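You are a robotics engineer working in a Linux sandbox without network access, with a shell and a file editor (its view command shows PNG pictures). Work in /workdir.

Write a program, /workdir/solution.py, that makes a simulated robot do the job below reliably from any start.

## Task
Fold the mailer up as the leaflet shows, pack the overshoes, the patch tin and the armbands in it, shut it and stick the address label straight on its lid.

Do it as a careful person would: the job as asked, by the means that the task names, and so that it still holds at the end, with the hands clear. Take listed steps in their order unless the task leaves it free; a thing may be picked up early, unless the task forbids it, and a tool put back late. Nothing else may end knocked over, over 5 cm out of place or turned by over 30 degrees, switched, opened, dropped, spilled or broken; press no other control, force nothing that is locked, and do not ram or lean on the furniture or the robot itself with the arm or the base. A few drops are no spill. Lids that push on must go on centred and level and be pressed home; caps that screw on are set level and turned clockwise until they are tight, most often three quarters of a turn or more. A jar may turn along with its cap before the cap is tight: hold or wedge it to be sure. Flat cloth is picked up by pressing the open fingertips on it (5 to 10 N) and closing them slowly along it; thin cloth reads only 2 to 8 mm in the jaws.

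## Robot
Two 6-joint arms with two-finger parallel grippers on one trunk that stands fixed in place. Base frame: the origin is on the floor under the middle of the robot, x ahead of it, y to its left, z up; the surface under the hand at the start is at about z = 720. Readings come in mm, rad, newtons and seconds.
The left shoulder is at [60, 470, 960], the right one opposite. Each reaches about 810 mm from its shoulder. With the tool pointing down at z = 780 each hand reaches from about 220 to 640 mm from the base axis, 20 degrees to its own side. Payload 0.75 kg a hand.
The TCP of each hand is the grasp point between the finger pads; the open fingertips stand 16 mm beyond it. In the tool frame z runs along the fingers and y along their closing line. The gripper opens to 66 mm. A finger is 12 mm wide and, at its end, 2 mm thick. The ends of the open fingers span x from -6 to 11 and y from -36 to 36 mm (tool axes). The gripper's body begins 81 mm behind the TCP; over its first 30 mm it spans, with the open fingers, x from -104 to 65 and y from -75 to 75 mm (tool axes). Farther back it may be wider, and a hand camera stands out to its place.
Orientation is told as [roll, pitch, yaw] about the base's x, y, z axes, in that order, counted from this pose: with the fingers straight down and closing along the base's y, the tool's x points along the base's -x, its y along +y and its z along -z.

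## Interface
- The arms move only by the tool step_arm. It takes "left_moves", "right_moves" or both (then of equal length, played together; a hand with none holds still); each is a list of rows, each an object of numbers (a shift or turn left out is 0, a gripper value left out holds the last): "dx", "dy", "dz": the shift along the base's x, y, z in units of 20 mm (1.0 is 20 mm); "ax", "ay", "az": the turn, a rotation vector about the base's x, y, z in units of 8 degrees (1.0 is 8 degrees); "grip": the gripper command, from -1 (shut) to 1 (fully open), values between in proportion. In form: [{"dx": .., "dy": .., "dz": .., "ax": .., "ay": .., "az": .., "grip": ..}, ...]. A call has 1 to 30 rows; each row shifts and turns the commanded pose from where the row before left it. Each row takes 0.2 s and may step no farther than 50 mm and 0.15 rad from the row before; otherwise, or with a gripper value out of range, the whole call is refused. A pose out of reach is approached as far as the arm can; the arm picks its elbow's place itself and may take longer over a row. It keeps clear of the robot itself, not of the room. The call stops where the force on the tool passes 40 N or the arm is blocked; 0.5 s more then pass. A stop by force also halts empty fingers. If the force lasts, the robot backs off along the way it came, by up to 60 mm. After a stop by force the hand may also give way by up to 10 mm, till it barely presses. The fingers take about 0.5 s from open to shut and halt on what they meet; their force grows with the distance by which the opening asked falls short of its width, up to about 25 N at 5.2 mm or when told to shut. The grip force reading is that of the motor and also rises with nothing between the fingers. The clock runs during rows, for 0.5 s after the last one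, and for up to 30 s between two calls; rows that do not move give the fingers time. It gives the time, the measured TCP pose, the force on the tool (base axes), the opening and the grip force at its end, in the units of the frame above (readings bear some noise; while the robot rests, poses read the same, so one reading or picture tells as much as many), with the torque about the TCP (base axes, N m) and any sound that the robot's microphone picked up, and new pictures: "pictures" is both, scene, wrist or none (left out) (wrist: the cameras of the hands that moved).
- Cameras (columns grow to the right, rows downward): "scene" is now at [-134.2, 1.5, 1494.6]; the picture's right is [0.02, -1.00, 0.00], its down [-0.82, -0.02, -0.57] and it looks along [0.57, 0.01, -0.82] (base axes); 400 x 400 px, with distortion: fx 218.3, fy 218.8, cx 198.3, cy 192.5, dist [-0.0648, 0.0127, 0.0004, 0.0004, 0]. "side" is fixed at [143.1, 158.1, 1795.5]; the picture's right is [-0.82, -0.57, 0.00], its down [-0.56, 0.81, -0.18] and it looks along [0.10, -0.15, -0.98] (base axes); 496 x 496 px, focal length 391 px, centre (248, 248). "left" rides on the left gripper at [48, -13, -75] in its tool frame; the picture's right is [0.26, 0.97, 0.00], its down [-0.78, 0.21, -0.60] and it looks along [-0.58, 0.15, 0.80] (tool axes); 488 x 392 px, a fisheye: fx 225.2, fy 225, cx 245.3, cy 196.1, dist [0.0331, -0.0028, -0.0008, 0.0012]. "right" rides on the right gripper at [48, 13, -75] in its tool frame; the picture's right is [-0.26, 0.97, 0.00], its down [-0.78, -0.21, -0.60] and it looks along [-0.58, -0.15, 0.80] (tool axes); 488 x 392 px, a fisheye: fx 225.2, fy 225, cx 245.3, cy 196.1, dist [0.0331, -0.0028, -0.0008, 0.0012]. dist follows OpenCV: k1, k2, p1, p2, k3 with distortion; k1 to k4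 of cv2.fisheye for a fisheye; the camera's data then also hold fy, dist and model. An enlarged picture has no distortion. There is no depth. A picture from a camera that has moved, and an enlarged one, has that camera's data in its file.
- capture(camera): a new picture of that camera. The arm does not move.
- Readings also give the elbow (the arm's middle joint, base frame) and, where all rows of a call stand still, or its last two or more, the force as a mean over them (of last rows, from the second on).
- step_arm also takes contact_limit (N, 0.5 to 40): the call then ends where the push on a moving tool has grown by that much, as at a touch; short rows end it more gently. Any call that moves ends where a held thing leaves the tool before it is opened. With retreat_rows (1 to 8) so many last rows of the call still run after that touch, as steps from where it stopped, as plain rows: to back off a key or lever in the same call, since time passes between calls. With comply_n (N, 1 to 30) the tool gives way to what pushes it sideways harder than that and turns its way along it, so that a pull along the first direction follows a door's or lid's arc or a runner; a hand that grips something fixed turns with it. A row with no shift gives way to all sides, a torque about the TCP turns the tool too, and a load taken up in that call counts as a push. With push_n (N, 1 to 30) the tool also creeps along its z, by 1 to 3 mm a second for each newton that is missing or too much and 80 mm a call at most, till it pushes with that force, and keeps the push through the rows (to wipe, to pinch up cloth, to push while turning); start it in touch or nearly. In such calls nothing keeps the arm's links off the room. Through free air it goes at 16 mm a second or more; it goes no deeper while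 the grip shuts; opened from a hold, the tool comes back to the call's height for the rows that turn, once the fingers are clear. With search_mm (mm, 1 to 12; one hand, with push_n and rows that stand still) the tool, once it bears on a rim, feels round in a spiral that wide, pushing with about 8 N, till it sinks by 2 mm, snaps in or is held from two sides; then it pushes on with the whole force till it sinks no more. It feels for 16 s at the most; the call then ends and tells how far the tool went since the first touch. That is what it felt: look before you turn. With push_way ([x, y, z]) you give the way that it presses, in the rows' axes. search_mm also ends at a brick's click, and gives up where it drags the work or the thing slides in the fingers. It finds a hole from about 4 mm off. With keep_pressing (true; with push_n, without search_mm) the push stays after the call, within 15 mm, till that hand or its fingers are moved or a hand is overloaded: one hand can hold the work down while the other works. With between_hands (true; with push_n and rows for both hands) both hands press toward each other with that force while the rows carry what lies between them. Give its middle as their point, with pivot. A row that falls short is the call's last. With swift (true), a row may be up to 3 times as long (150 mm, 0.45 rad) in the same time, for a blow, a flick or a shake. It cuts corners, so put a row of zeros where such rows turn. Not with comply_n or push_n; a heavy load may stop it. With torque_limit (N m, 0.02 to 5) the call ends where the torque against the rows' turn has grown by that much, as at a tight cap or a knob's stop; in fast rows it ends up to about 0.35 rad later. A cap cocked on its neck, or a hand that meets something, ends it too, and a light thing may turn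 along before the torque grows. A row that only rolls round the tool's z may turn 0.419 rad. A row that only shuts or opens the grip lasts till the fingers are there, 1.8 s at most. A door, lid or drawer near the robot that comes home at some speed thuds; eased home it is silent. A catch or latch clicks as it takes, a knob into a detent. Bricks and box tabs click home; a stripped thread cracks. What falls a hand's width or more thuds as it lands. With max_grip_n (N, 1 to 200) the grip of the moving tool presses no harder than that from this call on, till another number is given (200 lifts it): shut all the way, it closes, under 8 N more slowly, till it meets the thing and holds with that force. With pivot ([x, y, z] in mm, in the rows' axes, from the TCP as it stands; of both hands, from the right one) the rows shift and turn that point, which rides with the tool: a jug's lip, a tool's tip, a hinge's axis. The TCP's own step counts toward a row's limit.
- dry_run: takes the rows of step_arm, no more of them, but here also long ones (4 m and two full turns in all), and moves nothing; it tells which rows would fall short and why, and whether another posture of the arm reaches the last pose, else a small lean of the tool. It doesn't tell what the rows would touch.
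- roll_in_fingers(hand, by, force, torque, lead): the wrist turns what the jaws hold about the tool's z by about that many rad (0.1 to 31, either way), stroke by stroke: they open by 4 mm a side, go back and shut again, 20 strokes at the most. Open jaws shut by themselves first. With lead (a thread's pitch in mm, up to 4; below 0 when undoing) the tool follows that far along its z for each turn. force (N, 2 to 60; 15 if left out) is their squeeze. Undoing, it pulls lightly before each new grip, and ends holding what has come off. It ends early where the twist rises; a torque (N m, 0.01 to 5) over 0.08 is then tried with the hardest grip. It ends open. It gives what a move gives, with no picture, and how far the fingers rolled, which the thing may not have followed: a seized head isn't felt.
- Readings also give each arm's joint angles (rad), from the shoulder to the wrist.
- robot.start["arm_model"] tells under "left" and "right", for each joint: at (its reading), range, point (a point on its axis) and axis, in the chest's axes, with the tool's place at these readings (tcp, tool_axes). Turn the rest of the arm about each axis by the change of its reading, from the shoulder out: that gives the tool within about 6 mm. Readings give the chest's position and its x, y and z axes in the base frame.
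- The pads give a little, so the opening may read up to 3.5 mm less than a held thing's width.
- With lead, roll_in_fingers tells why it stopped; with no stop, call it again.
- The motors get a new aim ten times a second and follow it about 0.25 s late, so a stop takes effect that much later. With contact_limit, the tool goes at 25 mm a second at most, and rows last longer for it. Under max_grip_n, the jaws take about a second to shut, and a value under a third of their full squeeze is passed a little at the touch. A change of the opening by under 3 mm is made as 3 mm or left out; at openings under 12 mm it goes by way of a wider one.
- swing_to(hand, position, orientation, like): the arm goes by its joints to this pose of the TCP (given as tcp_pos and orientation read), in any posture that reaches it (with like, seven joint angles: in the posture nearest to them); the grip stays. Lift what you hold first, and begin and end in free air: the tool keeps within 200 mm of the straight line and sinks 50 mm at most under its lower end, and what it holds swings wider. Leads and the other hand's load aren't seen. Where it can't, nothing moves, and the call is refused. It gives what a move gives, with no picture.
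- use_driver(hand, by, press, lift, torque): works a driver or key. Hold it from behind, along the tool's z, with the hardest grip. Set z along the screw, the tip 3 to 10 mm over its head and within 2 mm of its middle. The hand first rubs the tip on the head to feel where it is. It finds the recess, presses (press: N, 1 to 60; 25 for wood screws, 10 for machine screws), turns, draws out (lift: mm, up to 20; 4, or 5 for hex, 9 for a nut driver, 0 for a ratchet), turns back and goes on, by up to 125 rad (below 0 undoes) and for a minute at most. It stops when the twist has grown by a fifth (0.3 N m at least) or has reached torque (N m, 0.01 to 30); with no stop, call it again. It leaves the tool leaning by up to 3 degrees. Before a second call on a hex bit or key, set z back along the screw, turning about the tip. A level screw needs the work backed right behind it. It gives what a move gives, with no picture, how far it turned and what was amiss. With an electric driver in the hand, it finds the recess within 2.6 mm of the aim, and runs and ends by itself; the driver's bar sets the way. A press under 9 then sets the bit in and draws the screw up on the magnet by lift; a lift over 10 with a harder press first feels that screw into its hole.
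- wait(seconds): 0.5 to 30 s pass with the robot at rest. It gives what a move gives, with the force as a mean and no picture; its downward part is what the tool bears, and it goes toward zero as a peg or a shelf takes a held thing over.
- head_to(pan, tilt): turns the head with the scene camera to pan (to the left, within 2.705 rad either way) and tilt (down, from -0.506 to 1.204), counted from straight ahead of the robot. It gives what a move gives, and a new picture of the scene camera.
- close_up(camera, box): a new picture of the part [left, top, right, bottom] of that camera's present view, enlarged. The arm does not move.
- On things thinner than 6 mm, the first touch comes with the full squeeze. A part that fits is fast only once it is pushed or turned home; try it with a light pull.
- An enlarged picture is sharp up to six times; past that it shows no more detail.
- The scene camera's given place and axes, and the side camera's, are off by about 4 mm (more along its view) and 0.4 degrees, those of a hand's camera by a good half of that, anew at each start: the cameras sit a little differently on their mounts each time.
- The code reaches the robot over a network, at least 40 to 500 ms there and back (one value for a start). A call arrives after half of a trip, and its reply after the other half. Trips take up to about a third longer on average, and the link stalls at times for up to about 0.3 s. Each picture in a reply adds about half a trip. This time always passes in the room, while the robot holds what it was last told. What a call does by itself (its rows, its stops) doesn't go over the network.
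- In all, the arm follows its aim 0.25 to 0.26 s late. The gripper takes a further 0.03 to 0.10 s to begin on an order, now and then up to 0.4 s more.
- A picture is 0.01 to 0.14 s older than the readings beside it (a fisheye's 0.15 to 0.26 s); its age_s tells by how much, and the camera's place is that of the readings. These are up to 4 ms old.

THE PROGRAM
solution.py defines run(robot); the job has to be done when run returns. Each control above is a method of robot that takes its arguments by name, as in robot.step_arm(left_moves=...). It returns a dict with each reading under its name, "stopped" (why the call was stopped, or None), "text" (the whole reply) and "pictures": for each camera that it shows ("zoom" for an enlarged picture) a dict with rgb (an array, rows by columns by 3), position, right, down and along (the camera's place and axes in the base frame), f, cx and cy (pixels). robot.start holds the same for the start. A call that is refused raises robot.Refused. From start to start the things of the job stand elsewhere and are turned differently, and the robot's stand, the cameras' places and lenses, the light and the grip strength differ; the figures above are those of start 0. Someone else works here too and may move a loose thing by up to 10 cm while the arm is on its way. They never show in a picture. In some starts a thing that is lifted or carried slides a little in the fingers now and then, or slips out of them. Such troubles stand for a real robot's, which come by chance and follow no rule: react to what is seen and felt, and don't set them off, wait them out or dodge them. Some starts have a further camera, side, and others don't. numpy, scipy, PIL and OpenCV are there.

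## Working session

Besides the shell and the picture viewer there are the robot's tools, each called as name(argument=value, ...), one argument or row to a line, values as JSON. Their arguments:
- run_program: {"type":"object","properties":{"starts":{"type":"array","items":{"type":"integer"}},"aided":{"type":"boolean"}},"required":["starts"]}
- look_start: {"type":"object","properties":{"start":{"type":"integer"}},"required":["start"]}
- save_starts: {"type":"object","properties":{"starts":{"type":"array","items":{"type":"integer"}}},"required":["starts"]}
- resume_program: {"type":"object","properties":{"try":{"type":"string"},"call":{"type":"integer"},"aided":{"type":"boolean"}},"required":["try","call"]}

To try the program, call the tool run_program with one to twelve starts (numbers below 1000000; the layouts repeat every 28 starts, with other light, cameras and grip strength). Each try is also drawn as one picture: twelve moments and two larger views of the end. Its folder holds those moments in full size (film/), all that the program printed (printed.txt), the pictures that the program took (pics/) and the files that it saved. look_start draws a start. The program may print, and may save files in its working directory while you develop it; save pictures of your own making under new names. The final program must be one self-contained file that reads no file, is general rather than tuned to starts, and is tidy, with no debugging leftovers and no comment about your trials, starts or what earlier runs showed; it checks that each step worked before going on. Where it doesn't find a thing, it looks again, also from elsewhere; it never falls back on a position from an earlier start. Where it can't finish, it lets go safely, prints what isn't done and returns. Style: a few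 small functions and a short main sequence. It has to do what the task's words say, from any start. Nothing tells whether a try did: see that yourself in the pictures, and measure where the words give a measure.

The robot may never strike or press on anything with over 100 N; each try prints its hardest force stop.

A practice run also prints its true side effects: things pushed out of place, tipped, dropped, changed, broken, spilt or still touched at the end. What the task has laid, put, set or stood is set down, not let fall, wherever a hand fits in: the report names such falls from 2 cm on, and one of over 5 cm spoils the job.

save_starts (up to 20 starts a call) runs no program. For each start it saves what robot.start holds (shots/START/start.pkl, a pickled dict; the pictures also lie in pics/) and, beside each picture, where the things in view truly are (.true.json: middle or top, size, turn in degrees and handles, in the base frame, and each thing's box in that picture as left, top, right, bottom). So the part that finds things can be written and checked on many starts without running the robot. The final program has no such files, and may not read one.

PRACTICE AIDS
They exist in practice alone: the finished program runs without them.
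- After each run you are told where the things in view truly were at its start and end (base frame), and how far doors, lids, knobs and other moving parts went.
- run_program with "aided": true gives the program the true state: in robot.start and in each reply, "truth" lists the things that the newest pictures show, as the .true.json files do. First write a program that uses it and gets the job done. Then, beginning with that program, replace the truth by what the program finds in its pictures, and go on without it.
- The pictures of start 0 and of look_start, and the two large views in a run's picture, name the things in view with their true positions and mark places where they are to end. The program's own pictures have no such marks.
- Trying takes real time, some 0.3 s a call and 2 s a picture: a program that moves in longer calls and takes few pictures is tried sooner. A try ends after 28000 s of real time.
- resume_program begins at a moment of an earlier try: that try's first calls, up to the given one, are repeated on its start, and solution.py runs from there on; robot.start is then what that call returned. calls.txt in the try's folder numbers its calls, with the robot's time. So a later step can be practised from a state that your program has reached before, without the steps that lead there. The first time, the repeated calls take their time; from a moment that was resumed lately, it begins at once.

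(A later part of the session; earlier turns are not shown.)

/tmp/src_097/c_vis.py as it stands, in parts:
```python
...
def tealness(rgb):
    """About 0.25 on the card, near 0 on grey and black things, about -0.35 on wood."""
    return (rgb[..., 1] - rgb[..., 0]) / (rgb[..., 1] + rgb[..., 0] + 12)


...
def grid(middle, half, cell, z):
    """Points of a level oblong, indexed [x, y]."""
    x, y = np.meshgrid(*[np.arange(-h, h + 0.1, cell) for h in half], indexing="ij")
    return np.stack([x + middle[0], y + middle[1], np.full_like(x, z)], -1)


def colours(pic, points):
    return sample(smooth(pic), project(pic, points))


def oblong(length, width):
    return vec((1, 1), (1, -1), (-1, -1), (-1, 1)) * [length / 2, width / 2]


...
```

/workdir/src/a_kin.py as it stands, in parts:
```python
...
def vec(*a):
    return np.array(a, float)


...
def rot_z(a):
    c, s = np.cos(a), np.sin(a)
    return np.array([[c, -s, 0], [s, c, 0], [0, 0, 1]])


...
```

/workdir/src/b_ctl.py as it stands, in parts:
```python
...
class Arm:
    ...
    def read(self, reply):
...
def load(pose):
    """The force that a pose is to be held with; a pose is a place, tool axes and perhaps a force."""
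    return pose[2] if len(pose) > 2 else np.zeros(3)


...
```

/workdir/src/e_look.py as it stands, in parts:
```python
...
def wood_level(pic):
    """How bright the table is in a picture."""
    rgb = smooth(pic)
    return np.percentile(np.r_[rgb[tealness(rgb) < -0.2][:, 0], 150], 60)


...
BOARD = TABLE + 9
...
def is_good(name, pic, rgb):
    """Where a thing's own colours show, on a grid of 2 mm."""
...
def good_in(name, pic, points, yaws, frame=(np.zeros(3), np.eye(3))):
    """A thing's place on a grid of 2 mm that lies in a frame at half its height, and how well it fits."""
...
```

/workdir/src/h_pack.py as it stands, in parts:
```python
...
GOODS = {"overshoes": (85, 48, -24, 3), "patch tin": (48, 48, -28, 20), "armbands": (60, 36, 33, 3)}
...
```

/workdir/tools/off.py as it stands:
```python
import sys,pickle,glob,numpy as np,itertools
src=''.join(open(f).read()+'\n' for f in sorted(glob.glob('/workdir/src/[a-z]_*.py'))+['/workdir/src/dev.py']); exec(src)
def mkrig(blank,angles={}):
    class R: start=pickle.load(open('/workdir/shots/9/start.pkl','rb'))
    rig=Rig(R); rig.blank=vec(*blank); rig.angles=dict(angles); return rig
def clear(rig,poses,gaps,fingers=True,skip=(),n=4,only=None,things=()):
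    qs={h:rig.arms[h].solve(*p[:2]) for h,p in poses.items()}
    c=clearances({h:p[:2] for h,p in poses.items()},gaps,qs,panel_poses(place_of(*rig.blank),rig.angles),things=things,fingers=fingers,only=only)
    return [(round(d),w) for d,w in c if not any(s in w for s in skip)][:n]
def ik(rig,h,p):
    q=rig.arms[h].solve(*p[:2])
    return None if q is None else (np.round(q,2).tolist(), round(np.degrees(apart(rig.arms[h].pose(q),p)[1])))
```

```bash
cd /workdir; grep -v "stops so far: ., the hardest at ...N'\]$" runs/100_start129/notes.txt | cut -c1-190 | sed -n '/CHECKPOINT s4/,$p' | head -90
```

```text
[204] CHECKPOINT s4
[207] SEE approach [378.  43. -96.] moved [ 0.  0. -0.] err  doubt 32 back:67/ front:48/
[212] taken [ 36.  -57.1   3.6] [-5.2 -3.8 11.8] 3.2
[215] SEE carry [386.  67. -92.] moved [ 1. -1. -2.] err  doubt 55 back:73/ front:84/
[220] front ear [ 60.4 -31.   29.2] [0.3 0.1 4.8] 0.0
[222] SEE fold_ear [386.  67. -92.] moved [0. 0. 0.] err  doubt 55 left front ear:97/ back:73/ front:84/
[226] tipped [ 36.4 -40.9  52.8] [-15.7 -17.9   4.8] 3.2
[228] under [207.6 -21.1  17.6] [-7.7  6.4  6.2] 60.1
[229] bent [189.8 -10.7  28.3] [-2.3  3.4 -8.7] 60.1
[232] stood [77.4 -6.  78.8] [-8.7 13.   5.4] 60.8
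[236] SEE raise_side [390.  65. -93.] moved [ 4. -2. -1.] err  doubt 64 left outer:49/ left top:19/ back:74/ front:84/
[239] upright [109.2  47.7 115.5] [17.2 -6.  -5.9] 0.0
[243] SEE right_back_wall [390.  66. -93.] moved [-0.  1.  0.] err  doubt 57 back:87/ front:84/
[247] (75, 60) [81.8 -5.3 97.3] [-9.7  9.8  1.5] 65.7
[248] (90, 75) [50.3 -4.6 81. ] [-10.1  10.4   3.9] 65.5
[249] (92, 100) [42.7 -3.8 60.9] [-7.9  8.9  7.1] 65.7
[250] (92, 120) [44.9 -3.4 49.3] [-7.3  9.   4.8] 65.9
[251] (92, 138) [52.8 -4.5 37.2] [-8.8  9.7  5.5] 46.2
[252] 38 [57.7 -3.8 19.8] [-9.2 13.4  7. ] 37.2
[253] 26 [67.9 -3.3 17.3] [ 8.3 -7.7  7.5] 26.0
[254] 17 [73.3 -3.5 17.3] [ 8.  -8.1 11.9] 21.0
[255] 9 [76.6 -3.3 17.3] [  8.9 -10.3   9.6] 17.6
[256]   TEXT ['stopped in row 2 (left hand): the held thing left the tool; the commanded p']
[256] AGAIN roll_side:1519>grip:341>send:242 the arm was stopped: stopped in row 2 (left hand): the held thing left the tool; the commanded pose is now the measured one
[268] SEE attempt [405.  67. -90.] moved [15.  2.  3.] err  doubt 133 front:50/ left front ear:93/ left outer:55/ left top:47/ back:83/
[271] SEE approach [405.  68. -90.] moved [ 0.  0. -0.] err  doubt 120 back:83/ front:50/
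[276] taken [ 33.  -54.8   3.7] [ 5.8 13.1 12.5] 2.9
[279] SEE carry [393.  68. -91.] moved [ 8.  0. -1.] err  doubt 135 back:80/ front:82/
[282] upright [110.7  51.4 115.6] [17.3 -4.7 -5.4] 0.0
[286] SEE right_back_wall [392.  68. -91.] moved [-1. -0. -0.] err  doubt 135 back:87/ front:82/
[290] (75, 60) [81.1 -4.8 95.6] [-9.8  7.9  1.7] 65.8
[291] (90, 75) [49.2 -4.8 78.6] [-9.2  9.3  2.2] 65.8
[292] (92, 100) [41.1 -2.1 74.2] [-19.3  17.6  26.3] 65.9
[293]   TEXT ['stopped in row 2 (left hand): the force on the tool passed its limit at 40 ']
[293] AGAIN roll_side:1506>go:1496>send:242 the arm was stopped: stopped in row 2 (left hand): the force on the tool passed its limit at 40 N (the readings are from after the stop); the comm
[304] SEE attempt [399.  68. -90.] moved [ 7. -1.  1.] err  doubt 76 front:50/ left front ear:93/ left outer:54/ left top:91/ back:82/
[307] SEE approach [399.  67. -91.] moved [ 0. -0. -0.] err  doubt 44 back:82/ front:50/
[312] taken [ 35.  -54.3   3.7] [ 5.  11.5 11.1] 3.9
[315] SEE carry [394.  69. -91.] moved [ 9.  1. -1.] err  doubt 61 back:79/ front:83/
[318] upright [110.3  50.9 115.9] [18.4 -5.2 -4.5] 0.0
[322] SEE right_back_wall [393.  69. -91.] moved [-0.  0.  0.] err  doubt 62 back:87/ front:82/
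[326] (75, 60) [78.8 -5.5 97.1] [-9.7  7.2  2.4] 65.9
[327] (90, 75) [47.  -6.1 79.2] [-9.9 10.8  2.4] 65.9
[328] (92, 100) [40.7 -2.5 74.3] [-19.   19.7  24.4] 65.9
[329]   TEXT ['stopped in row 2 (left hand): the force on the tool passed its limit at 40 ']
[329] AGAIN roll_side:1506>go:1496>send:242 the arm was stopped: stopped in row 2 (left hand): the force on the tool passed its limit at 40 N (the readings are from after the stop); the comm
[340] SEE attempt [400.  68. -91.] moved [ 7. -1.  0.] err  doubt 62 front:51/ left front ear:95/ left outer:53/ left top:91/ back:81/
[343] SEE approach [400.  68. -91.] moved [-0. -0. -0.] err  doubt 51 back:81/ front:51/
[348] taken [ 33.9 -54.1   3.8] [ 7.  15.9 12. ] 3.6
[351] SEE carry [393.  69. -92.] moved [ 8.  1. -2.] err  doubt 59 back:79/ front:83/
[354] upright [109.6  49.8 116.1] [17.7 -4.9 -5.6] 0.0
[358] SEE right_back_wall [392.  69. -91.] moved [-1. -0.  1.] err  doubt 62 back:87/ front:83/
[362] (75, 60) [81.2 -6.9 98. ] [-9.4  8.3  3. ] 65.8
[363] (90, 75) [49.5 -7.4 81.6] [-10.4   9.8   2.8] 65.8
[364] (92, 100) [42.8 -4.5 73.2] [-16.5  17.7  23.7] 65.9
[365]   TEXT ['stopped in row 2 (left hand): the force on the tool passed its limit at 40 ']
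[365] AGAIN roll_side:1506>go:1496>send:242 the arm was stopped: stopped in row 2 (left hand): the force on the tool passed its limit at 40 N (the readings are from after the stop); the comm
[365] Traceback (most recent call last):
  File "solution.py", line 2010, in main
    attempt(rig, *left[0])
    ~~~~~~~^^^^^^^^^^^^^^^
  File "solution.py", line 1988, in attempt
    raise Trouble("it did not work in four tries")
<run_path>.Trouble: it did not work in four tries
```

```bash
cd /workdir; cut -c1-190 runs/100_start128/notes.txt | sed -n '/CHECKPOINT s6/,$p' | head -30; python3 tools/near.py 100; cut -c1-190 runs/100_start145/notes.txt | grep -E "CHECKPOINT|label|CLEAR|TEXT|AGAIN" | head -70
```

```text
[330] CHECKPOINT s6
[332] SEE fetch_tray [394.  11. -89.] moved [-1.  1. -0.] err  doubt 19 lid:-0/ flap:0/
[333] found overshoes [362. 316.  24.] 0.78
[338] at hand overshoes [-4.  2.  4.] 0.5
[341] grasp 208.062690247516 [ 1.1 -1.6 -0.2] 47.6
[345] SEE approach [394.  12. -89.] moved [-0.  0.  0.] err  doubt 18 lid:-1/ flap:1/
[351] at hand overshoes [-34. -54.  22.] 0.0
[351] AGAIN pack:1659>lay:1633>good_at_hand:1179 the hand does not see the overshoes
[357] SEE attempt [393.  12. -89.] moved [-1.  0. -0.] err  doubt 18 lid:-0/ flap:1/
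[360] SEE approach [393.  12. -89.] moved [ 0. -0.  0.] err  doubt 17 lid:-0/ flap:0/
[366] at hand overshoes [-34. -54.  22.] 0.0
[366] AGAIN pack:1659>lay:1633>good_at_hand:1179 the hand does not see the overshoes
[372] SEE attempt [392.  11. -89.] moved [-1. -0. -0.] err  doubt 17 lid:0/ flap:1/
[375] SEE approach [392.  11. -89.] moved [ 0. -0.  0.] err  doubt 17 lid:0/ flap:1/
[382] at hand overshoes [-22.  38. -64.] 0.0
[382] AGAIN pack:1659>lay:1633>good_at_hand:1179 the hand does not see the overshoes
[388] SEE attempt [391.  11. -89.] moved [-1. -0. -0.] err  doubt 18 lid:0/ flap:1/
[391] SEE approach [391.  11. -89.] moved [-0. -0.  0.] err  doubt 20 lid:0/ flap:0/
[396] at hand overshoes [  4.   8. -58.] 0.0
[396] AGAIN pack:1659>lay:1633>good_at_hand:1179 the hand does not see the overshoes
[396] Traceback (most recent call last):
  File "solution.py", line 2010, in main
    attempt(rig, *left[0])
    ~~~~~~~^^^^^^^^^^^^^^^
  File "solution.py", line 1988, in attempt
    raise Trouble("it did not work in four tries")
<run_path>.Trouble: it did not work in four tries

100_start121 [ 407. -280. -118.] roll_side:L rail-R fish 1@253; roll_side:R fish-L rail 4@255; roll_side:R rail-L fish 3@313; s13:R finger-feeder 0@514
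100_start122 [ 412. -353.  -74.] roll_side:L rail-R fish 2@255; roll_side:R rail-L fish 2@312; s13:R finger-feeder 1@509
100_start123 [ 449. -290.  -61.] fold_ear:R fish-feeder -4@182; roll_side:L rail-R fish 2@260; raise_side:R finger-feeder 5@299; roll_side:R rail-L fish 2@316; s13:R finger-feeder 2@514
100_start124 [ 391. -247.  -83.] roll_side:L rail-R fish 3@259; raise_side:R finger-feeder 4@301; roll_side:R rail-L fish 3@319; s13:R finger-feeder 4@516
100_start125 [ 418. -296.  -60.] roll_side:L rail-R fish 1@271; raise_side:R finger-feeder 5@309; roll_side:R rail-L fish 0@326; s13:R finger-feeder 1@520
100_start126 [ 379. -347. -117.] roll_side:L rail-R fish 3@260; roll_side:R rail-L fish 2@317; s13:R finger-feeder 1@516
100_start127 [ 360. -427. -121.] roll_side:L rail-R fish 5@267; roll_side:R rail-L fish 2@326; s13:R rail-deck -5@519; s13:R fish-deck -3@519; s13:R finger-feeder 0@524
100_start128 [ 403. -356.  -85.] roll_side:L rail-R fish 5@252; roll_side:R rail-L fish 2@309
100_start129 [ 415. -250.  -74.] attempt:L rail-R fish 5@252
100_start145 [ 443. -202.  -87.] fold_ear:R fish-feeder 3@175; roll_side:L rail-R fish 3@260; raise_side:R finger-feeder 1@297; roll_side:R rail-L fish 0@320; roll_side:R rail-L stalk 6@320
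[53] label [ 400.4 -204.   -87.     0.    -0. ] 0.82 1.0
[55] {'leaflet': (np.float64(640.0), np.float64(45.0), np.float64(-4.0), 100, 420), 'board': (np.float64(394.0), np.float64(456.0), np.float64(102.0), 150, 270), 'label': (np.float64(400.390
[55] CHECKPOINT survey
[123] CHECKPOINT s1
[166] CHECKPOINT s2
[186] CHECKPOINT s3
[205] CHECKPOINT s4
[258]   TEXT ['heard: click, click']
[270] CHECKPOINT s5
[317]   TEXT ['heard: click, click']
[333] CHECKPOINT s6
[363] CHECKPOINT s7
[393] CHECKPOINT s8
[419] CHECKPOINT s9
[452] CHECKPOINT s10
[472] CHECKPOINT s11
[483]   CLEAR work:295<tuck_flap:1778 {'L leant': -8}
[497] CHECKPOINT s12
[499] SEE take_label [381.  75. -90.] moved [-1. -0. -0.] err  doubt 44 lid:93/ flap:90/
[500] label [ 300.4 -179.8  -96.6   -0.     0. ] 0.69 0.46
[505] label [ 335.5 -577.  -101.1    0.     0. ] 0.6 0.38
[510] label [ 486.4 -468.5 -180.1   -0.    -0. ] 0.59 0.45
[510] AGAIN attempt:1985>take_label:1849>find_label:1096 the label is not to be seen
[515] SEE take_label [382.  76. -90.] moved [0. 0. 0.] err  doubt 41 lid:93/ flap:90/
[516] label [ 300.4 -179.8  -96.6   -0.     0. ] 0.69 0.46
[521] label [ 288.5 -428.5  -75.8   -0.    -0. ] 0.59 0.34
[526] label [ 487.4 -468.8 -180.1   -0.    -0. ] 0.58 0.45
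[526] AGAIN attempt:1985>take_label:1849>find_label:1096 the label is not to be seen
[531] SEE take_label [381.  75. -90.] moved [ 0.  0. -0.] err  doubt 43 lid:93/ flap:90/
[532] label [ 300.4 -179.8  -96.5   -0.     0. ] 0.69 0.46
[537] label [ 274.7 -427.7  -90.4   -0.    -0. ] 0.57 0.34
[542] label [ 489.  -468.4 -180.1   -0.    -0. ] 0.58 0.45
[542] AGAIN attempt:1985>take_label:1849>find_label:1096 the label is not to be seen
[547] SEE take_label [381.  76. -91.] moved [ 0.  0. -0.] err  doubt 42 lid:93/ flap:90/
[548] label [ 300.4 -179.8  -96.6   -0.     0. ] 0.69 0.46
[553] label [ 274.  -427.7  -90.5   -0.    -0. ] 0.6 0.34
[558] label [ 486.5 -468.6 -180.1   -0.    -0. ] 0.58 0.45
[558] AGAIN attempt:1985>take_label:1849>find_label:1096 the label is not to be seen
```

```bash
cd /workdir; cat > /tmp/w.py <<'EOF'
import pickle,sys,numpy as np,cv2
exec(open('/workdir/tools/off.py').read())
LOOKS,WRIST=pickle.load(open('/workdir/runs/100_start128/looks.pkl','rb'))
ims=[]
for name,pic,fr,gap,place in WRIST[:4]:
    print(name,gap,place, wood_level(pic))
    if fr is not None:
        pts=grid((0,0),(100,80),2,0)@fr[1].T+fr[0]; rgb=colours(pic,pts)
        a=np.nan_to_num(rgb).astype(np.uint8); m=np.uint8(is_good(name,pic,rgb))*255
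        t=cv2.resize(np.hstack([a,np.dstack([m]*3)]),None,fx=3,fy=3,interpolation=cv2.INTER_NEAREST)
        im=np.zeros((392+303,488,3),np.uint8); im[:392]=pic['rgb']; im[392:,:486]=t; ims.append(im)
        print(rgb[50,40],rgb[45,40],rgb[60,40],rgb[35,40])
cv2.imwrite('/tmp/a.png',np.hstack(ims)[...,::-1])
EOF
python3 /tmp/w.py
```

```text
overshoes 0 [362. 316.  24.] 158.93164
overshoes 66.0 [-4.  2.  4.] 125.33459
[143.1 116.4  34.4] [147.4 120.4  33.3] [70.  75.5 72.6] [28.5 34.  32.2]
overshoes 47.6 [-34. -54.  22.] 129.54167
[121.1 112.6  45.4] [150.2 129.3  39.8] [229.2 221.7 166.2] [30.5 36.8 39.6]
overshoes 47.4 [-34. -54.  22.] 125.23739
[129.1 117.3  45.8] [147.9 126.2  40.6] [234.4 244.1 207.2] [29.6 37.3 39.7]
```

View /tmp/a.png

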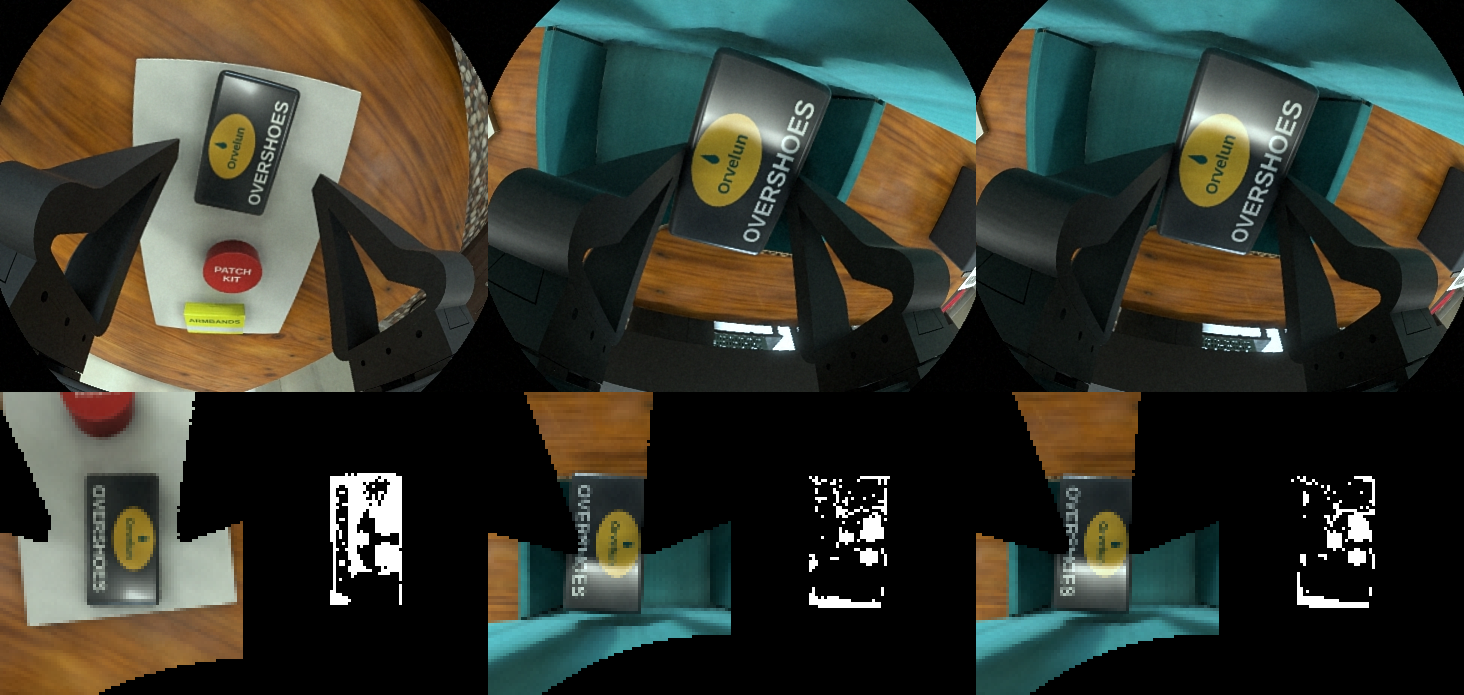

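```bash
cd /workdir; cat > tools/goodset.py <<'EOF'
import pickle,glob,sys,numpy as np
out=[]
for f in sorted(glob.glob('/workdir/runs/*/looks.pkl')):
    run=f.split('/')[-2]
    if int(run[:3])<80: continue
    try: W=pickle.load(open(f,'rb'))
    except Exception as e: continue
    if not isinstance(W,tuple): continue
    for w in W[1]:
        if w[0] in ('overshoes','patch tin','armbands') and len(w)==5:
            w[1]['smooth']=w[1]['smooth'].astype(np.float16) if 'smooth' in w[1] else None
            out.append((run,)+tuple(w))
print(len(out)); pickle.dump(out,open('/tmp/goodset.pkl','wb'))
EOF
python3 tools/goodset.py; for n in overshoes "patch tin" armbands; do echo $n; grep -h "at hand $n" runs/09[3-9]*/notes.txt runs/1*/notes.txt | awk '{print $NF}' | sort -n | tr '\n' ' '; echo; grep -h "found $n" runs/09[3-9]*/notes.txt runs/1*/notes.txt | awk '{print $NF}' | sort -n | tr '\n' ' '; echo; done
```

```text
314
overshoes
0.0 0.0 0.0 0.0 0.46 0.46 0.5 0.5 0.5 0.55 0.57 0.57 0.57 0.58 0.58 0.6 0.6 0.61 0.61 0.62 0.62 0.63 0.63 0.63 0.63 0.64 0.64 0.64 0.64 0.65 0.65 0.66 0.67 0.67 0.67 0.67 0.68 0.69 0.69 0.71 0.71 0.72 0.73 0.73 0.73 0.73 0.74 0.74 0.75 0.76 0.77 0.77 0.78 0.78 0.79 0.79 0.79 0.8 0.81 
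0.28 0.57 0.59 0.6 0.61 0.63 0.63 0.65 0.65 0.65 0.66 0.7 0.71 0.72 0.74 0.74 0.75 0.76 0.78 
patch tin
0.25 0.42 0.48 0.48 0.5 0.52 0.53 0.54 0.54 0.55 0.55 0.55 0.56 0.57 0.58 0.59 0.6 0.61 0.61 0.61 0.61 0.62 0.62 0.63 0.64 0.65 0.66 0.67 0.68 0.73 0.76 0.76 0.76 0.77 0.78 0.78 0.78 0.79 0.79 0.79 0.79 0.79 0.79 0.79 0.79 0.79 0.79 0.79 0.79 0.8 0.8 0.8 0.8 0.8 0.8 
0.66 0.69 0.77 0.77 0.78 0.78 0.78 0.78 0.78 0.78 0.78 0.78 0.79 0.79 0.79 0.79 0.79 0.79 0.8 
armbands
0.45 0.46 0.47 0.49 0.51 0.51 0.52 0.52 0.52 0.52 0.53 0.54 0.54 0.54 0.55 0.55 0.55 0.55 0.66 0.71 0.72 0.73 0.76 0.76 0.76 0.77 0.77 0.77 0.77 0.78 0.78 0.78 0.78 0.78 0.78 0.78 0.78 0.78 0.79 0.79 0.79 0.79 0.79 0.79 0.79 0.79 0.79 0.79 0.8 0.8 0.8 0.8 0.8 0.8 
0.69 0.75 0.76 0.77 0.77 0.77 0.78 0.78 0.78 0.78 0.79 0.79 0.79 0.79 0.79 0.79 0.8 0.8 
```

```bash
cd /workdir; cat > tools/goodtest.py <<'EOF'
exec(open('/workdir/tools/off.py').read())
import os
if os.path.exists('/tmp/newgood.py'): exec(open('/tmp/newgood.py').read())
S=pickle.load(open('/tmp/goodset.pkl','rb')); rows=[]
for run,name,pic,fr,gap,old in S:
    if name!=sys.argv[1]: continue
    if pic.get('smooth') is None: pic.pop('smooth',None)
    else: pic['smooth']=pic['smooth'].astype(np.float32)
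    if fr is None:
        middle=vec(420,300,BOARD+8); place,match=good_in(name,pic,grid(middle,(270,390),2,middle[2]),range(0,180,6)); fr=(np.zeros(3),np.eye(3)); pts=grid(old,(80,70),2,middle[2]); c=old[:2]
    else:
        place,match=good_in(name,pic,grid((0,0),(100,80),2,0),range(-90,90,2),fr); pts=grid((0,0),(80,70),2,0); c=np.zeros(2)
    rows.append((match,run,pic,fr,pts,c,place,old,gap))
print(np.round(sorted(r[0] for r in rows),2).tolist())
key=(lambda r:r[0]) if len(sys.argv)<3 else (lambda r:-np.linalg.norm(r[6][:2]-r[7][:2]))
rows.sort(key=key); ims=[]
for match,run,pic,fr,pts,c,place,old,gap in rows[:24]:
    rgb=colours(pic,pts@fr[1].T+fr[0]); a=cv2.resize(np.nan_to_num(rgb).astype(np.uint8),None,fx=2,fy=2); m=cv2.resize(np.dstack([np.uint8(is_good(sys.argv[1],pic,rgb))*255]*3),None,fx=2,fy=2,interpolation=0)
    P=oblong(*GOODS[sys.argv[1]][:2])@rot_z(np.radians(place[2]))[:2,:2].T+place[:2]-c+[80,70]
    cv2.polylines(a,[np.int32(P[:,::-1]+1)],True,(255,0,255),1); t=np.hstack([a,m]); cv2.putText(t,f'{run[:3]} {run[9:]} {match:.2f} {(place-old)[:2].round()}',(2,12),0,0.4,(255,255,0)); ims.append(t)
cv2.imwrite('/tmp/a.png',np.vstack([np.hstack(ims[k:k+4]) for k in range(0,24,4)])[...,::-1])
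EOF
rm -f /tmp/newgood.py; python3 tools/goodtest.py overshoes
```

```text
[0.0, 0.0, 0.0, 0.0, 0.2800000011920929, 0.3400000035762787, 0.46000000834465027, 0.46000000834465027, 0.5, 0.5, 0.5, 0.5199999809265137, 0.550000011920929, 0.550000011920929, 0.5699999928474426, 0.5699999928474426, 0.5699999928474426, 0.5699999928474426, 0.5699999928474426, 0.5699999928474426, 0.5799999833106995, 0.5799999833106995, 0.5799999833106995, 0.5899999737739563, 0.5899999737739563, 0.5899999737739563, 0.5899999737739563, 0.6000000238418579, 0.6000000238418579, 0.6000000238418579, 0.6000000238418579, 0.6000000238418579, 0.6000000238418579, 0.6100000143051147, 0.6100000143051147, 0.6100000143051147, 0.6100000143051147, 0.6100000143051147, 0.6200000047683716, 0.6200000047683716, 0.6299999952316284, 0.6299999952316284, 0.6299999952316284, 0.6299999952316284, 0.6299999952316284, 0.6299999952316284, 0.6299999952316284, 0.6399999856948853, 0.6399999856948853, 0.6399999856948853, 0.6399999856948853, 0.6399999856948853, 0.6399999856948853, 0.6499999761581421, 0.6499999761581421, 0.6499999761581421, 0.6499999761581421, 0.6499999761581421, 0.6499999761581421, 0.6499999761581421, 0.6600000262260437, 0.6600000262260437, 0.6700000166893005, 0.6700000166893005, 0.6700000166893005, 0.6700000166893005, 0.6700000166893005, 0.6700000166893005, 0.6800000071525574, 0.6800000071525574, 0.6899999976158142, 0.6899999976158142, 0.699999988079071, 0.699999988079071, 0.7099999785423279, 0.7099999785423279, 0.7099999785423279, 0.7099999785423279, 0.7200000286102295, 0.7200000286102295, 0.7300000190734863, 0.7300000190734863, 0.7300000190734863, 0.7300000190734863, 0.7300000190734863, 0.7300000190734863, 0.7400000095367432, 0.7400000095367432, 0.7400000095367432, 0.7400000095367432, 0.7400000095367432, 0.75, 0.75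, 0.75, 0.7599999904632568, 0.7599999904632568, 0.7599999904632568, 0.7599999904632568, 0.7699999809265137, 0.7699999809265137, 0.7699999809265137, 0.7699999809265137, 0.7799999713897705, 0.7799999713897705, 0.7799999713897705, 0.7900000214576721, 0.7900000214576721, 0.7900000214576721, 0.800000011920929, 0.8100000023841858]
```

View /tmp/a.png

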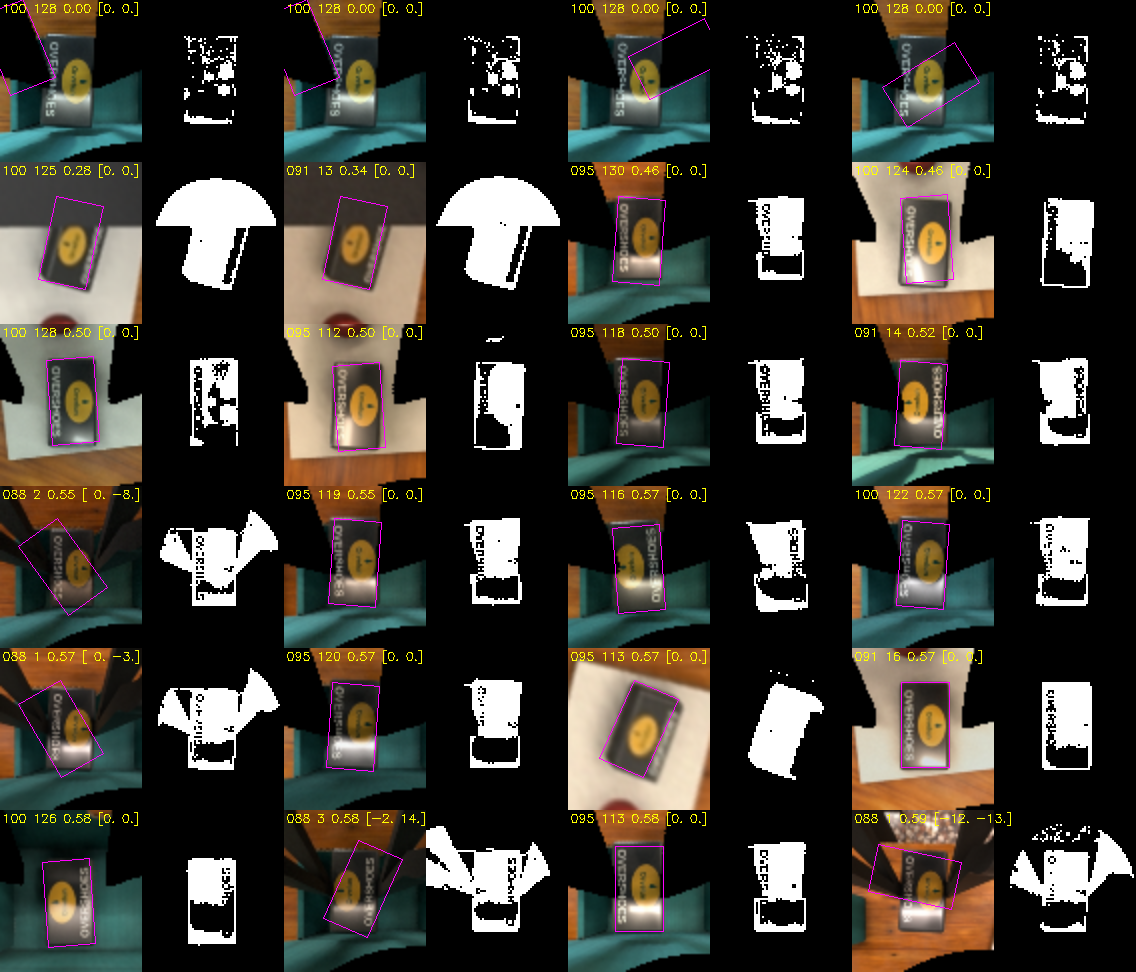

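```bash
cd /workdir; cat > /tmp/wb.py <<'EOF'
exec(open('/workdir/tools/off.py').read())
S=pickle.load(open('/tmp/goodset.pkl','rb')); last=None
for run,name,pic,fr,gap,old in S:
    if name!='overshoes' or fr is None or int(run[:3])<91: continue
    sm=pic['smooth'].astype(np.float32); raw=cv2.GaussianBlur(pic['rgb'].astype(np.float32),(0,0),0.7); pic['smooth']=sm
    f=np.median(raw[np.isnan(sm[...,0])],0); gain=f.mean()/f
    if run=='100_start128' and gap<50: old=vec(0,0,0)
    pts=(grid((0,0),(40,22),2,0)@rot_z(np.radians(old[2])).T+[*old[:2],7])@fr[1].T+fr[0]; rgb=colours(pic,pts).reshape(-1,3); rgb=rgb[np.isfinite(rgb[:,0])]
    lg=np.median(rgb[rgb[:,2]<0.55*rgb[:,1]],0); d=np.median(rgb[rgb[:,1]<np.percentile(rgb[:,1],30)],0)
    ring=colours(pic,grid((0,0),(90,70),4,0)@fr[1].T+fr[0]).reshape(-1,3); t=tealness(ring)
    tl=np.percentile(t[t>0.15],25) if (t>0.15).sum()>100 else 0; wd=np.percentile(t[t<-0.16],75) if (t<-0.16).sum()>100 else 0
    if last!=run: print(); print(run,end=' ')
    last=run
    print(f'| f{tealness(f):+.2f} d{tealness(d):+.2f}>{tealness(d*gain):+.2f} lg{lg[1]/lg[0]:.2f}>{(lg*gain)[1]/(lg*gain)[0]:.2f} t{tl:.2f} w{wd:+.2f}',end=' ')
EOF
python3 /tmp/wb.py 2>&1 | cut -c1-230
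```

```text
091_start11 | f-0.10 d-0.06>+0.04 lg0.70>0.88 t0.00 w-0.24 | f+0.02 d-0.03>-0.05 lg0.70>0.67 t0.23 w-0.27 | f+0.02 d+0.01>-0.01 lg0.77>0.73 t0.24 w+0.00 
091_start13 | f-0.06 d-0.04>+0.02 lg0.68>0.79 t0.00 w-0.25 | f+0.03 d-0.00>-0.04 lg0.76>0.70 t0.27 w-0.27 | f+0.02 d+0.01>-0.01 lg0.71>0.67 t0.26 w+0.00 
091_start14 | f-0.09 d-0.05>+0.04 lg0.69>0.85 t0.00 w-0.27 | f+0.07 d-0.03>-0.09 lg0.69>0.59 t0.23 w-0.27 | f+0.11 d+0.02>-0.09 lg0.81>0.62 t0.24 w+0.00 
091_start16 | f-0.13 d-0.06>+0.07 lg0.71>0.96 t0.00 w-0.22 | f-0.04 d-0.05>-0.01 lg0.69>0.76 t0.24 w-0.24 | f-0.01 d-0.02>-0.01 lg0.72>0.73 t0.24 w+0.00 
095_start112 | f-0.07 d-0.06>+0.01 lg0.69>0.81 t0.00 w-0.25 | f+0.04 d-0.02>-0.07 lg0.73>0.65 t0.27 w-0.28 | f+0.05 d-0.00>-0.05 lg0.72>0.63 t0.26 w+0.00 
095_start113 | f-0.10 d-0.04>+0.06 lg0.72>0.90 t0.00 w-0.23 | f+0.02 d-0.01>-0.03 lg0.75>0.71 t0.27 w-0.27 | f+0.01 d+0.01>-0.01 lg0.73>0.71 t0.27 w+0.00 
095_start114 | f-0.08 d-0.04>+0.04 lg0.70>0.83 t0.00 w-0.25 | f+0.00 d-0.01>-0.01 lg0.73>0.73 t0.27 w-0.27 | f-0.00 d+0.00>+0.00 lg0.73>0.73 t0.27 w+0.00 
095_start115 | f-0.11 d-0.10>+0.02 lg0.64>0.84 t0.00 w-0.30 | f-0.02 d-0.06>-0.05 lg0.67>0.70 t0.23 w-0.28 | f-0.04 d-0.06>-0.01 lg0.68>0.75 t0.21 w+0.00 
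095_start116 | f-0.07 d-0.00>+0.06 lg0.75>0.87 t0.00 w-0.26 | f+0.06 d+0.03>-0.03 lg0.78>0.67 t0.29 w-0.25 | f+0.07 d+0.02>-0.05 lg0.75>0.62 t0.29 w+0.00 
095_start118 | f-0.09 d-0.04>+0.06 lg0.68>0.86 t0.00 w-0.27 | f+0.05 d-0.01>-0.07 lg0.72>0.63 t0.28 w-0.27 | f+0.03 d+0.01>-0.02 lg0.76>0.70 t0.28 w+0.00 
095_start119 | f-0.08 d-0.03>+0.05 lg0.70>0.83 t0.00 w-0.28 | f+0.02 d-0.01>-0.04 lg0.72>0.69 t0.25 w-0.29 | f+0.02 d-0.01>-0.02 lg0.73>0.70 t0.25 w+0.00 
095_start120 | f-0.07 d-0.02>+0.05 lg0.75>0.88 t0.00 w-0.23 | f+0.00 d+0.01>+0.01 lg0.75>0.74 t0.28 w-0.25 | f+0.02 d+0.01>-0.00 lg0.74>0.71 t0.28 w+0.00 
095_start130 | f-0.09 d-0.05>+0.04 lg0.69>0.85 t0.00 w-0.27 | f-0.01 d-0.02>-0.01 lg0.70>0.71 t0.25 w-0.29 | f+0.00 d-0.02>-0.02 lg0.70>0.69 t0.24 w+0.00 
098_start117 | f-0.10 d-0.06>+0.04 lg0.67>0.84 t0.00 w-0.28 | f+0.01 d-0.02>-0.03 lg0.71>0.69 t0.25 w-0.29 | f+0.02 d-0.03>-0.04 lg0.69>0.66 t0.24 w+0.00 
100_start121 | f-0.06 d+0.01>+0.07 lg0.77>0.89 t0.00 w-0.21 | f+0.05 d+0.05>-0.01 lg0.80>0.70 t0.30 w-0.23 | f+0.06 d+0.05>-0.01 lg0.78>0.67 t0.30 w+0.00 
100_start122 | f-0.07 d-0.01>+0.06 lg0.75>0.89 t0.00 w-0.24 | f+0.05 d+0.03>-0.03 lg0.77>0.67 t0.29 w-0.23 | f+0.06 d+0.03>-0.03 lg0.77>0.66 t0.29 w+0.00 
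100_start123 | f-0.08 d-0.06>+0.02 lg0.68>0.83 t0.00 w-0.26 | f+0.01 d-0.01>-0.01 lg0.73>0.72 t0.26 w-0.29 | f+0.01 d-0.02>-0.04 lg0.69>0.67 t0.26 w+0.00 
100_start124 | f-0.09 d-0.03>+0.06 lg0.73>0.89 t0.00 w-0.24 | f+0.01 d-0.01>-0.02 lg0.74>0.72 t0.27 w-0.26 | f+0.01 d+0.01>-0.00 lg0.73>0.71 t0.27 w+0.00 
100_start125 | f-0.07 d-0.05>+0.02 lg0.69>0.82 t0.00 w-0.25 | f+0.02 d-0.01>-0.03 lg0.75>0.72 t0.26 w-0.25 | f+0.03 d+0.01>-0.02 lg0.75>0.69 t0.27 w+0.00 
100_start126 | f-0.09 d-0.05>+0.04 lg0.70>0.85 t0.00 w-0.26 | f-0.02 d-0.03>+0.00 lg0.70>0.75 t0.26 w-0.25 | f-0.00 d-0.01>-0.01 lg0.71>0.72 t0.26 w+0.00 
100_start127 | f-0.04 d-0.04>+0.00 lg0.71>0.77 t0.00 w-0.24 | f+0.07 d+0.01>-0.06 lg0.75>0.62 t0.29 w-0.26 | f+0.05 d+0.03>-0.02 lg0.77>0.68 t0.30 w+0.00 
100_start128 | f+0.00 d+0.06>+0.06 lg0.82>0.82 t0.00 w-0.18 | f+0.15 d+0.09>-0.07 lg0.87>0.59 t0.34 w-0.20 | f+0.15 d+0.09>-0.07 lg0.87>0.59 t0.34 w-0.20 | f+0.15 d+0.09>-0.08 lg0.87>0.59 t0.34 w-0.19 | f+0.16 d+0.09>-0.08 lg0.88>
100_start145 | f-0.06 d-0.03>+0.03 lg0.72>0.82 t0.00 w-0.26 | f+0.03 d+0.00>-0.03 lg0.78>0.72 t0.26 w-0.27 | f+0.04 d-0.01>-0.04 lg0.75>0.69 t0.26 w+0.00 
```

```bash
cd /workdir; ls runs/100_start128/pics | head -60 | tr '\n' ' '; cat > /tmp/wb2.py <<'EOF'
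exec(open('/workdir/tools/off.py').read())
import json
from PIL import Image
def lr(c): return np.log((c[0]+6)/(c[1]+6)), np.log((c[2]+6)/(c[1]+6))
rows=[]
for d in sorted(glob.glob('/workdir/runs/095_*')+glob.glob('/workdir/runs/100_*')):
    F=sorted(glob.glob(d+'/pics/*.png')); im=lambda f: cv2.GaussianBlur(np.float32(Image.open(f).convert('RGB')),(0,0),0.7)
    def card(fs): 
        P=np.vstack([im(f).reshape(-1,3) for f in fs]); return np.median(P[tealness(P)>0.15],0), np.median(P[tealness(P)<-0.15],0)
    z=[f for f in F if 'zoom' in f]; L=[f for f in F if '_left' in f][:7]
    (sc,sw),(lc,lw)=card(z[1:2]),card(L)
    LOOKS,W=pickle.load(open(d+'/looks.pkl','rb')); n0,cp=pickle.load(open(d+'/cp_survey.pkl','rb'))
    b=cp['obstacles']['board']; W=[w for w in W if w[0]=='overshoes']
    if not W: continue
    def board(pic):
        c=colours(pic,grid((0,0),(65,120),4,0)@rot_z(np.radians(b[2])).T+[*b[:2],BOARD]).reshape(-1,3); c=c[np.isfinite(c[:,0])]; return np.median(c[c[:,2]>np.percentile(c[:,2],55)],0)
    sb,lb=board(W[0][1]),board(W[1][1])
    rows.append([*lr(sc),*lr(sw),*lr(sb),*lr(lc),*lr(lw),*lr(lb)]); print(d[-3:],sc,sw,sb,'|',lc,lw,lb, round(float(tealness(sb)),2), round(float(tealness(lb)),2))
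R=np.array(rows); np.set_printoptions(precision=3)
for o,n in ((0,'scene'),(6,'left')):
    c,w,b=R[:,o:o+2],R[:,o+2:o+4],R[:,o+4:o+6]
    print(n,'mean',c.mean(0),w.mean(0),b.mean(0),'sd board',b.std(0),'by card',(b-c).std(0),'by wood',(b-w).std(0),'both',(b-(c+w)/2).std(0))
EOF
python3 /tmp/wb2.py
```

```text
000_left.json 000_left.png 000_right.json 000_right.png 000_scene.json 000_scene.png 000_side.json 000_side.png 002_scene.json 002_scene.png 003_zoom.json 003_zoom.png 004_zoom.json 004_zoom.png 005_zoom.json 005_zoom.png 006_zoom.json 006_zoom.png 007_zoom.json 007_zoom.png 011_right.json 011_right.png 015_right.json 015_right.png 018_right.json 018_right.png 022_right.json 022_right.png 026_right.json 026_right.png 030_right.json 030_right.png 033_right.json 033_right.png 038_left.json 038_left.png 042_left.json 042_left.png 046_left.json 046_left.png 050_left.json 050_left.png 054_left.json 054_left.png 058_left.json 058_left.png 061_left.json 061_left.png 064_zoom.json 064_zoom.png 065_zoom.json 065_zoom.png 066_zoom.json 066_zoom.png 067_zoom.json 067_zoom.png 072_zoom.json 072_zoom.png 079_zoom.json 079_zoom.png 112 [ 61.6 108.6  93.1] [152.5  82.2  29.3] [195.4 172.3 143.1] | [ 63.7 112.4  95.2] [156.7  86.2  33.4] [193.2 170.1 140.2] -0.06 -0.06
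113 [ 74.4 134.9 122. ] [174.   96.9  37.9] [239.1 221.  194.3] | [ 78.4 142.6 129.2] [184.7 107.4  46.4] [240.8 223.8 196.1] -0.04 -0.04
114 [ 60.  105.   97.9] [143.1  75.1  29.4] [195.7 172.3 155.3] | [ 62.5 114.4 106.8] [135.5  76.3  32.6] [194.4 177.6 159.8] -0.06 -0.04
115 [ 79.6 137.3 120.7] [189.  100.3  35.8] [239.4 212.5 181.9] | [ 87.  140.1 119.9] [182.6  94.6  36.4] [249.  211.9 176.8] -0.06 -0.08
116 [ 65.1 118.7 103.5] [158.1  87.   31.5] [218.4 198.8 169.9] | [ 56.9 109.6  93.9] [139.   81.5  32.2] [221.6 211.2 179.2] -0.05 -0.02
118 [48.  90.5 78.8] [127.   71.9  27.1] [158.2 147.2 123.1] | [46.5 86.1 73.9] [127.   71.8  29.7] [137.9 124.6 101.9] -0.03 -0.05
119 [ 70.1 129.7 123.2] [160.7  90.9  39.6] [220.  205.5 189.6] | [ 72.3 126.8 112.6] [163.4  89.4  38. ] [203.1 181.2 158.5] -0.03 -0.06
120 [ 69.3 128.8 121. ] [164.7  92.5  34.9] [218.3 203.8 184.5] | [ 71.1 135.9 129.7] [167.9 101.   44.4] [227.1 217.7 198.9] -0.03 -0.02
130 [ 67.8 133.1 124.1] [162.8  97.2  38.7] [222.9 221.2 201. ] | [ 81.9 142.  124.5] [191.3 106.3  44.8] [247.6 218.4 186.9] -0.0 -0.06
121 [ 59.4 113.3 106.8] [143.4  81.4  31.1] [197.8 187.6 170.5] | [ 73.8 144.9 138.9] [170.  104.7  44.9] [207.1 203.1 186.5] -0.03 -0.01
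122 [ 66.1 127.3 123.2] [157.2  91.1  36.2] [209.4 201.6 187.4] | [ 75.6 145.8 145.7] [168.8 102.1  48. ] [216.1 210.8 202.7] -0.02 -0.01
123 [48.8 87.  81.6] [124.9  65.8  25.9] [170. 151. 136.] | [ 58.  102.2  94.4] [146.6  79.8  36.5] [187.8 165.1 147.5] -0.06 -0.06
124 [ 60.  107.9  97.5] [146.8  79.4  28.7] [205.7 185.8 162. ] | [ 73.7 134.6 120.9] [170.9  98.8  42.3] [216.7 199.  173.2] -0.05 -0.04
125 [ 74.  144.8 140.3] [176.5 106.   43.9] [219.7 214.1 199.5] | [ 83.8 152.7 144.9] [178.2 103.   44.2] [235.6 218.9 197.2] -0.01 -0.04
126 [ 70.  128.3 119.5] [170.3  95.1  35.5] [233.  219.9 198.1] | [ 73.1 130.7 119.8] [170.6  96.6  40.4] [216.1 197.1 174.3] -0.03 -0.04
127 [49.2 86.9 78. ] [128.4  68.   26.5] [161.  142.3 121.8] | [47.7 89.8 82.1] [119.   67.8  28.9] [154.  144.8 127.3] -0.06 -0.03
128 [ 64.7 113.9  96.8] [160.5  87.   31.3] [217.9 192.  158.8] | [ 56.1 120.3 114.8] [139.   92.2  40.8] [174.3 185.6 171.5] -0.06 0.03
145 [ 60.8 106.7  93.1] [144.7  77.5  30. ] [203.  181.2 156. ] | [ 80.4 139.9 120.7] [182.  102.6  43.8] [254.3 241.8 208.3] -0.05 -0.02
scene mean [-0.563 -0.088] [ 0.561 -0.858] [ 0.082 -0.122] sd board [0.035 0.036] by card [0.009 0.007] by wood [0.01  0.035] both [0.009 0.018]
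left mean [-0.568 -0.092] [ 0.528 -0.776] [ 0.073 -0.124] sd board [0.049 0.039] by card [0.02  0.012] by wood [0.014 0.028] both [0.016 0.015]
```

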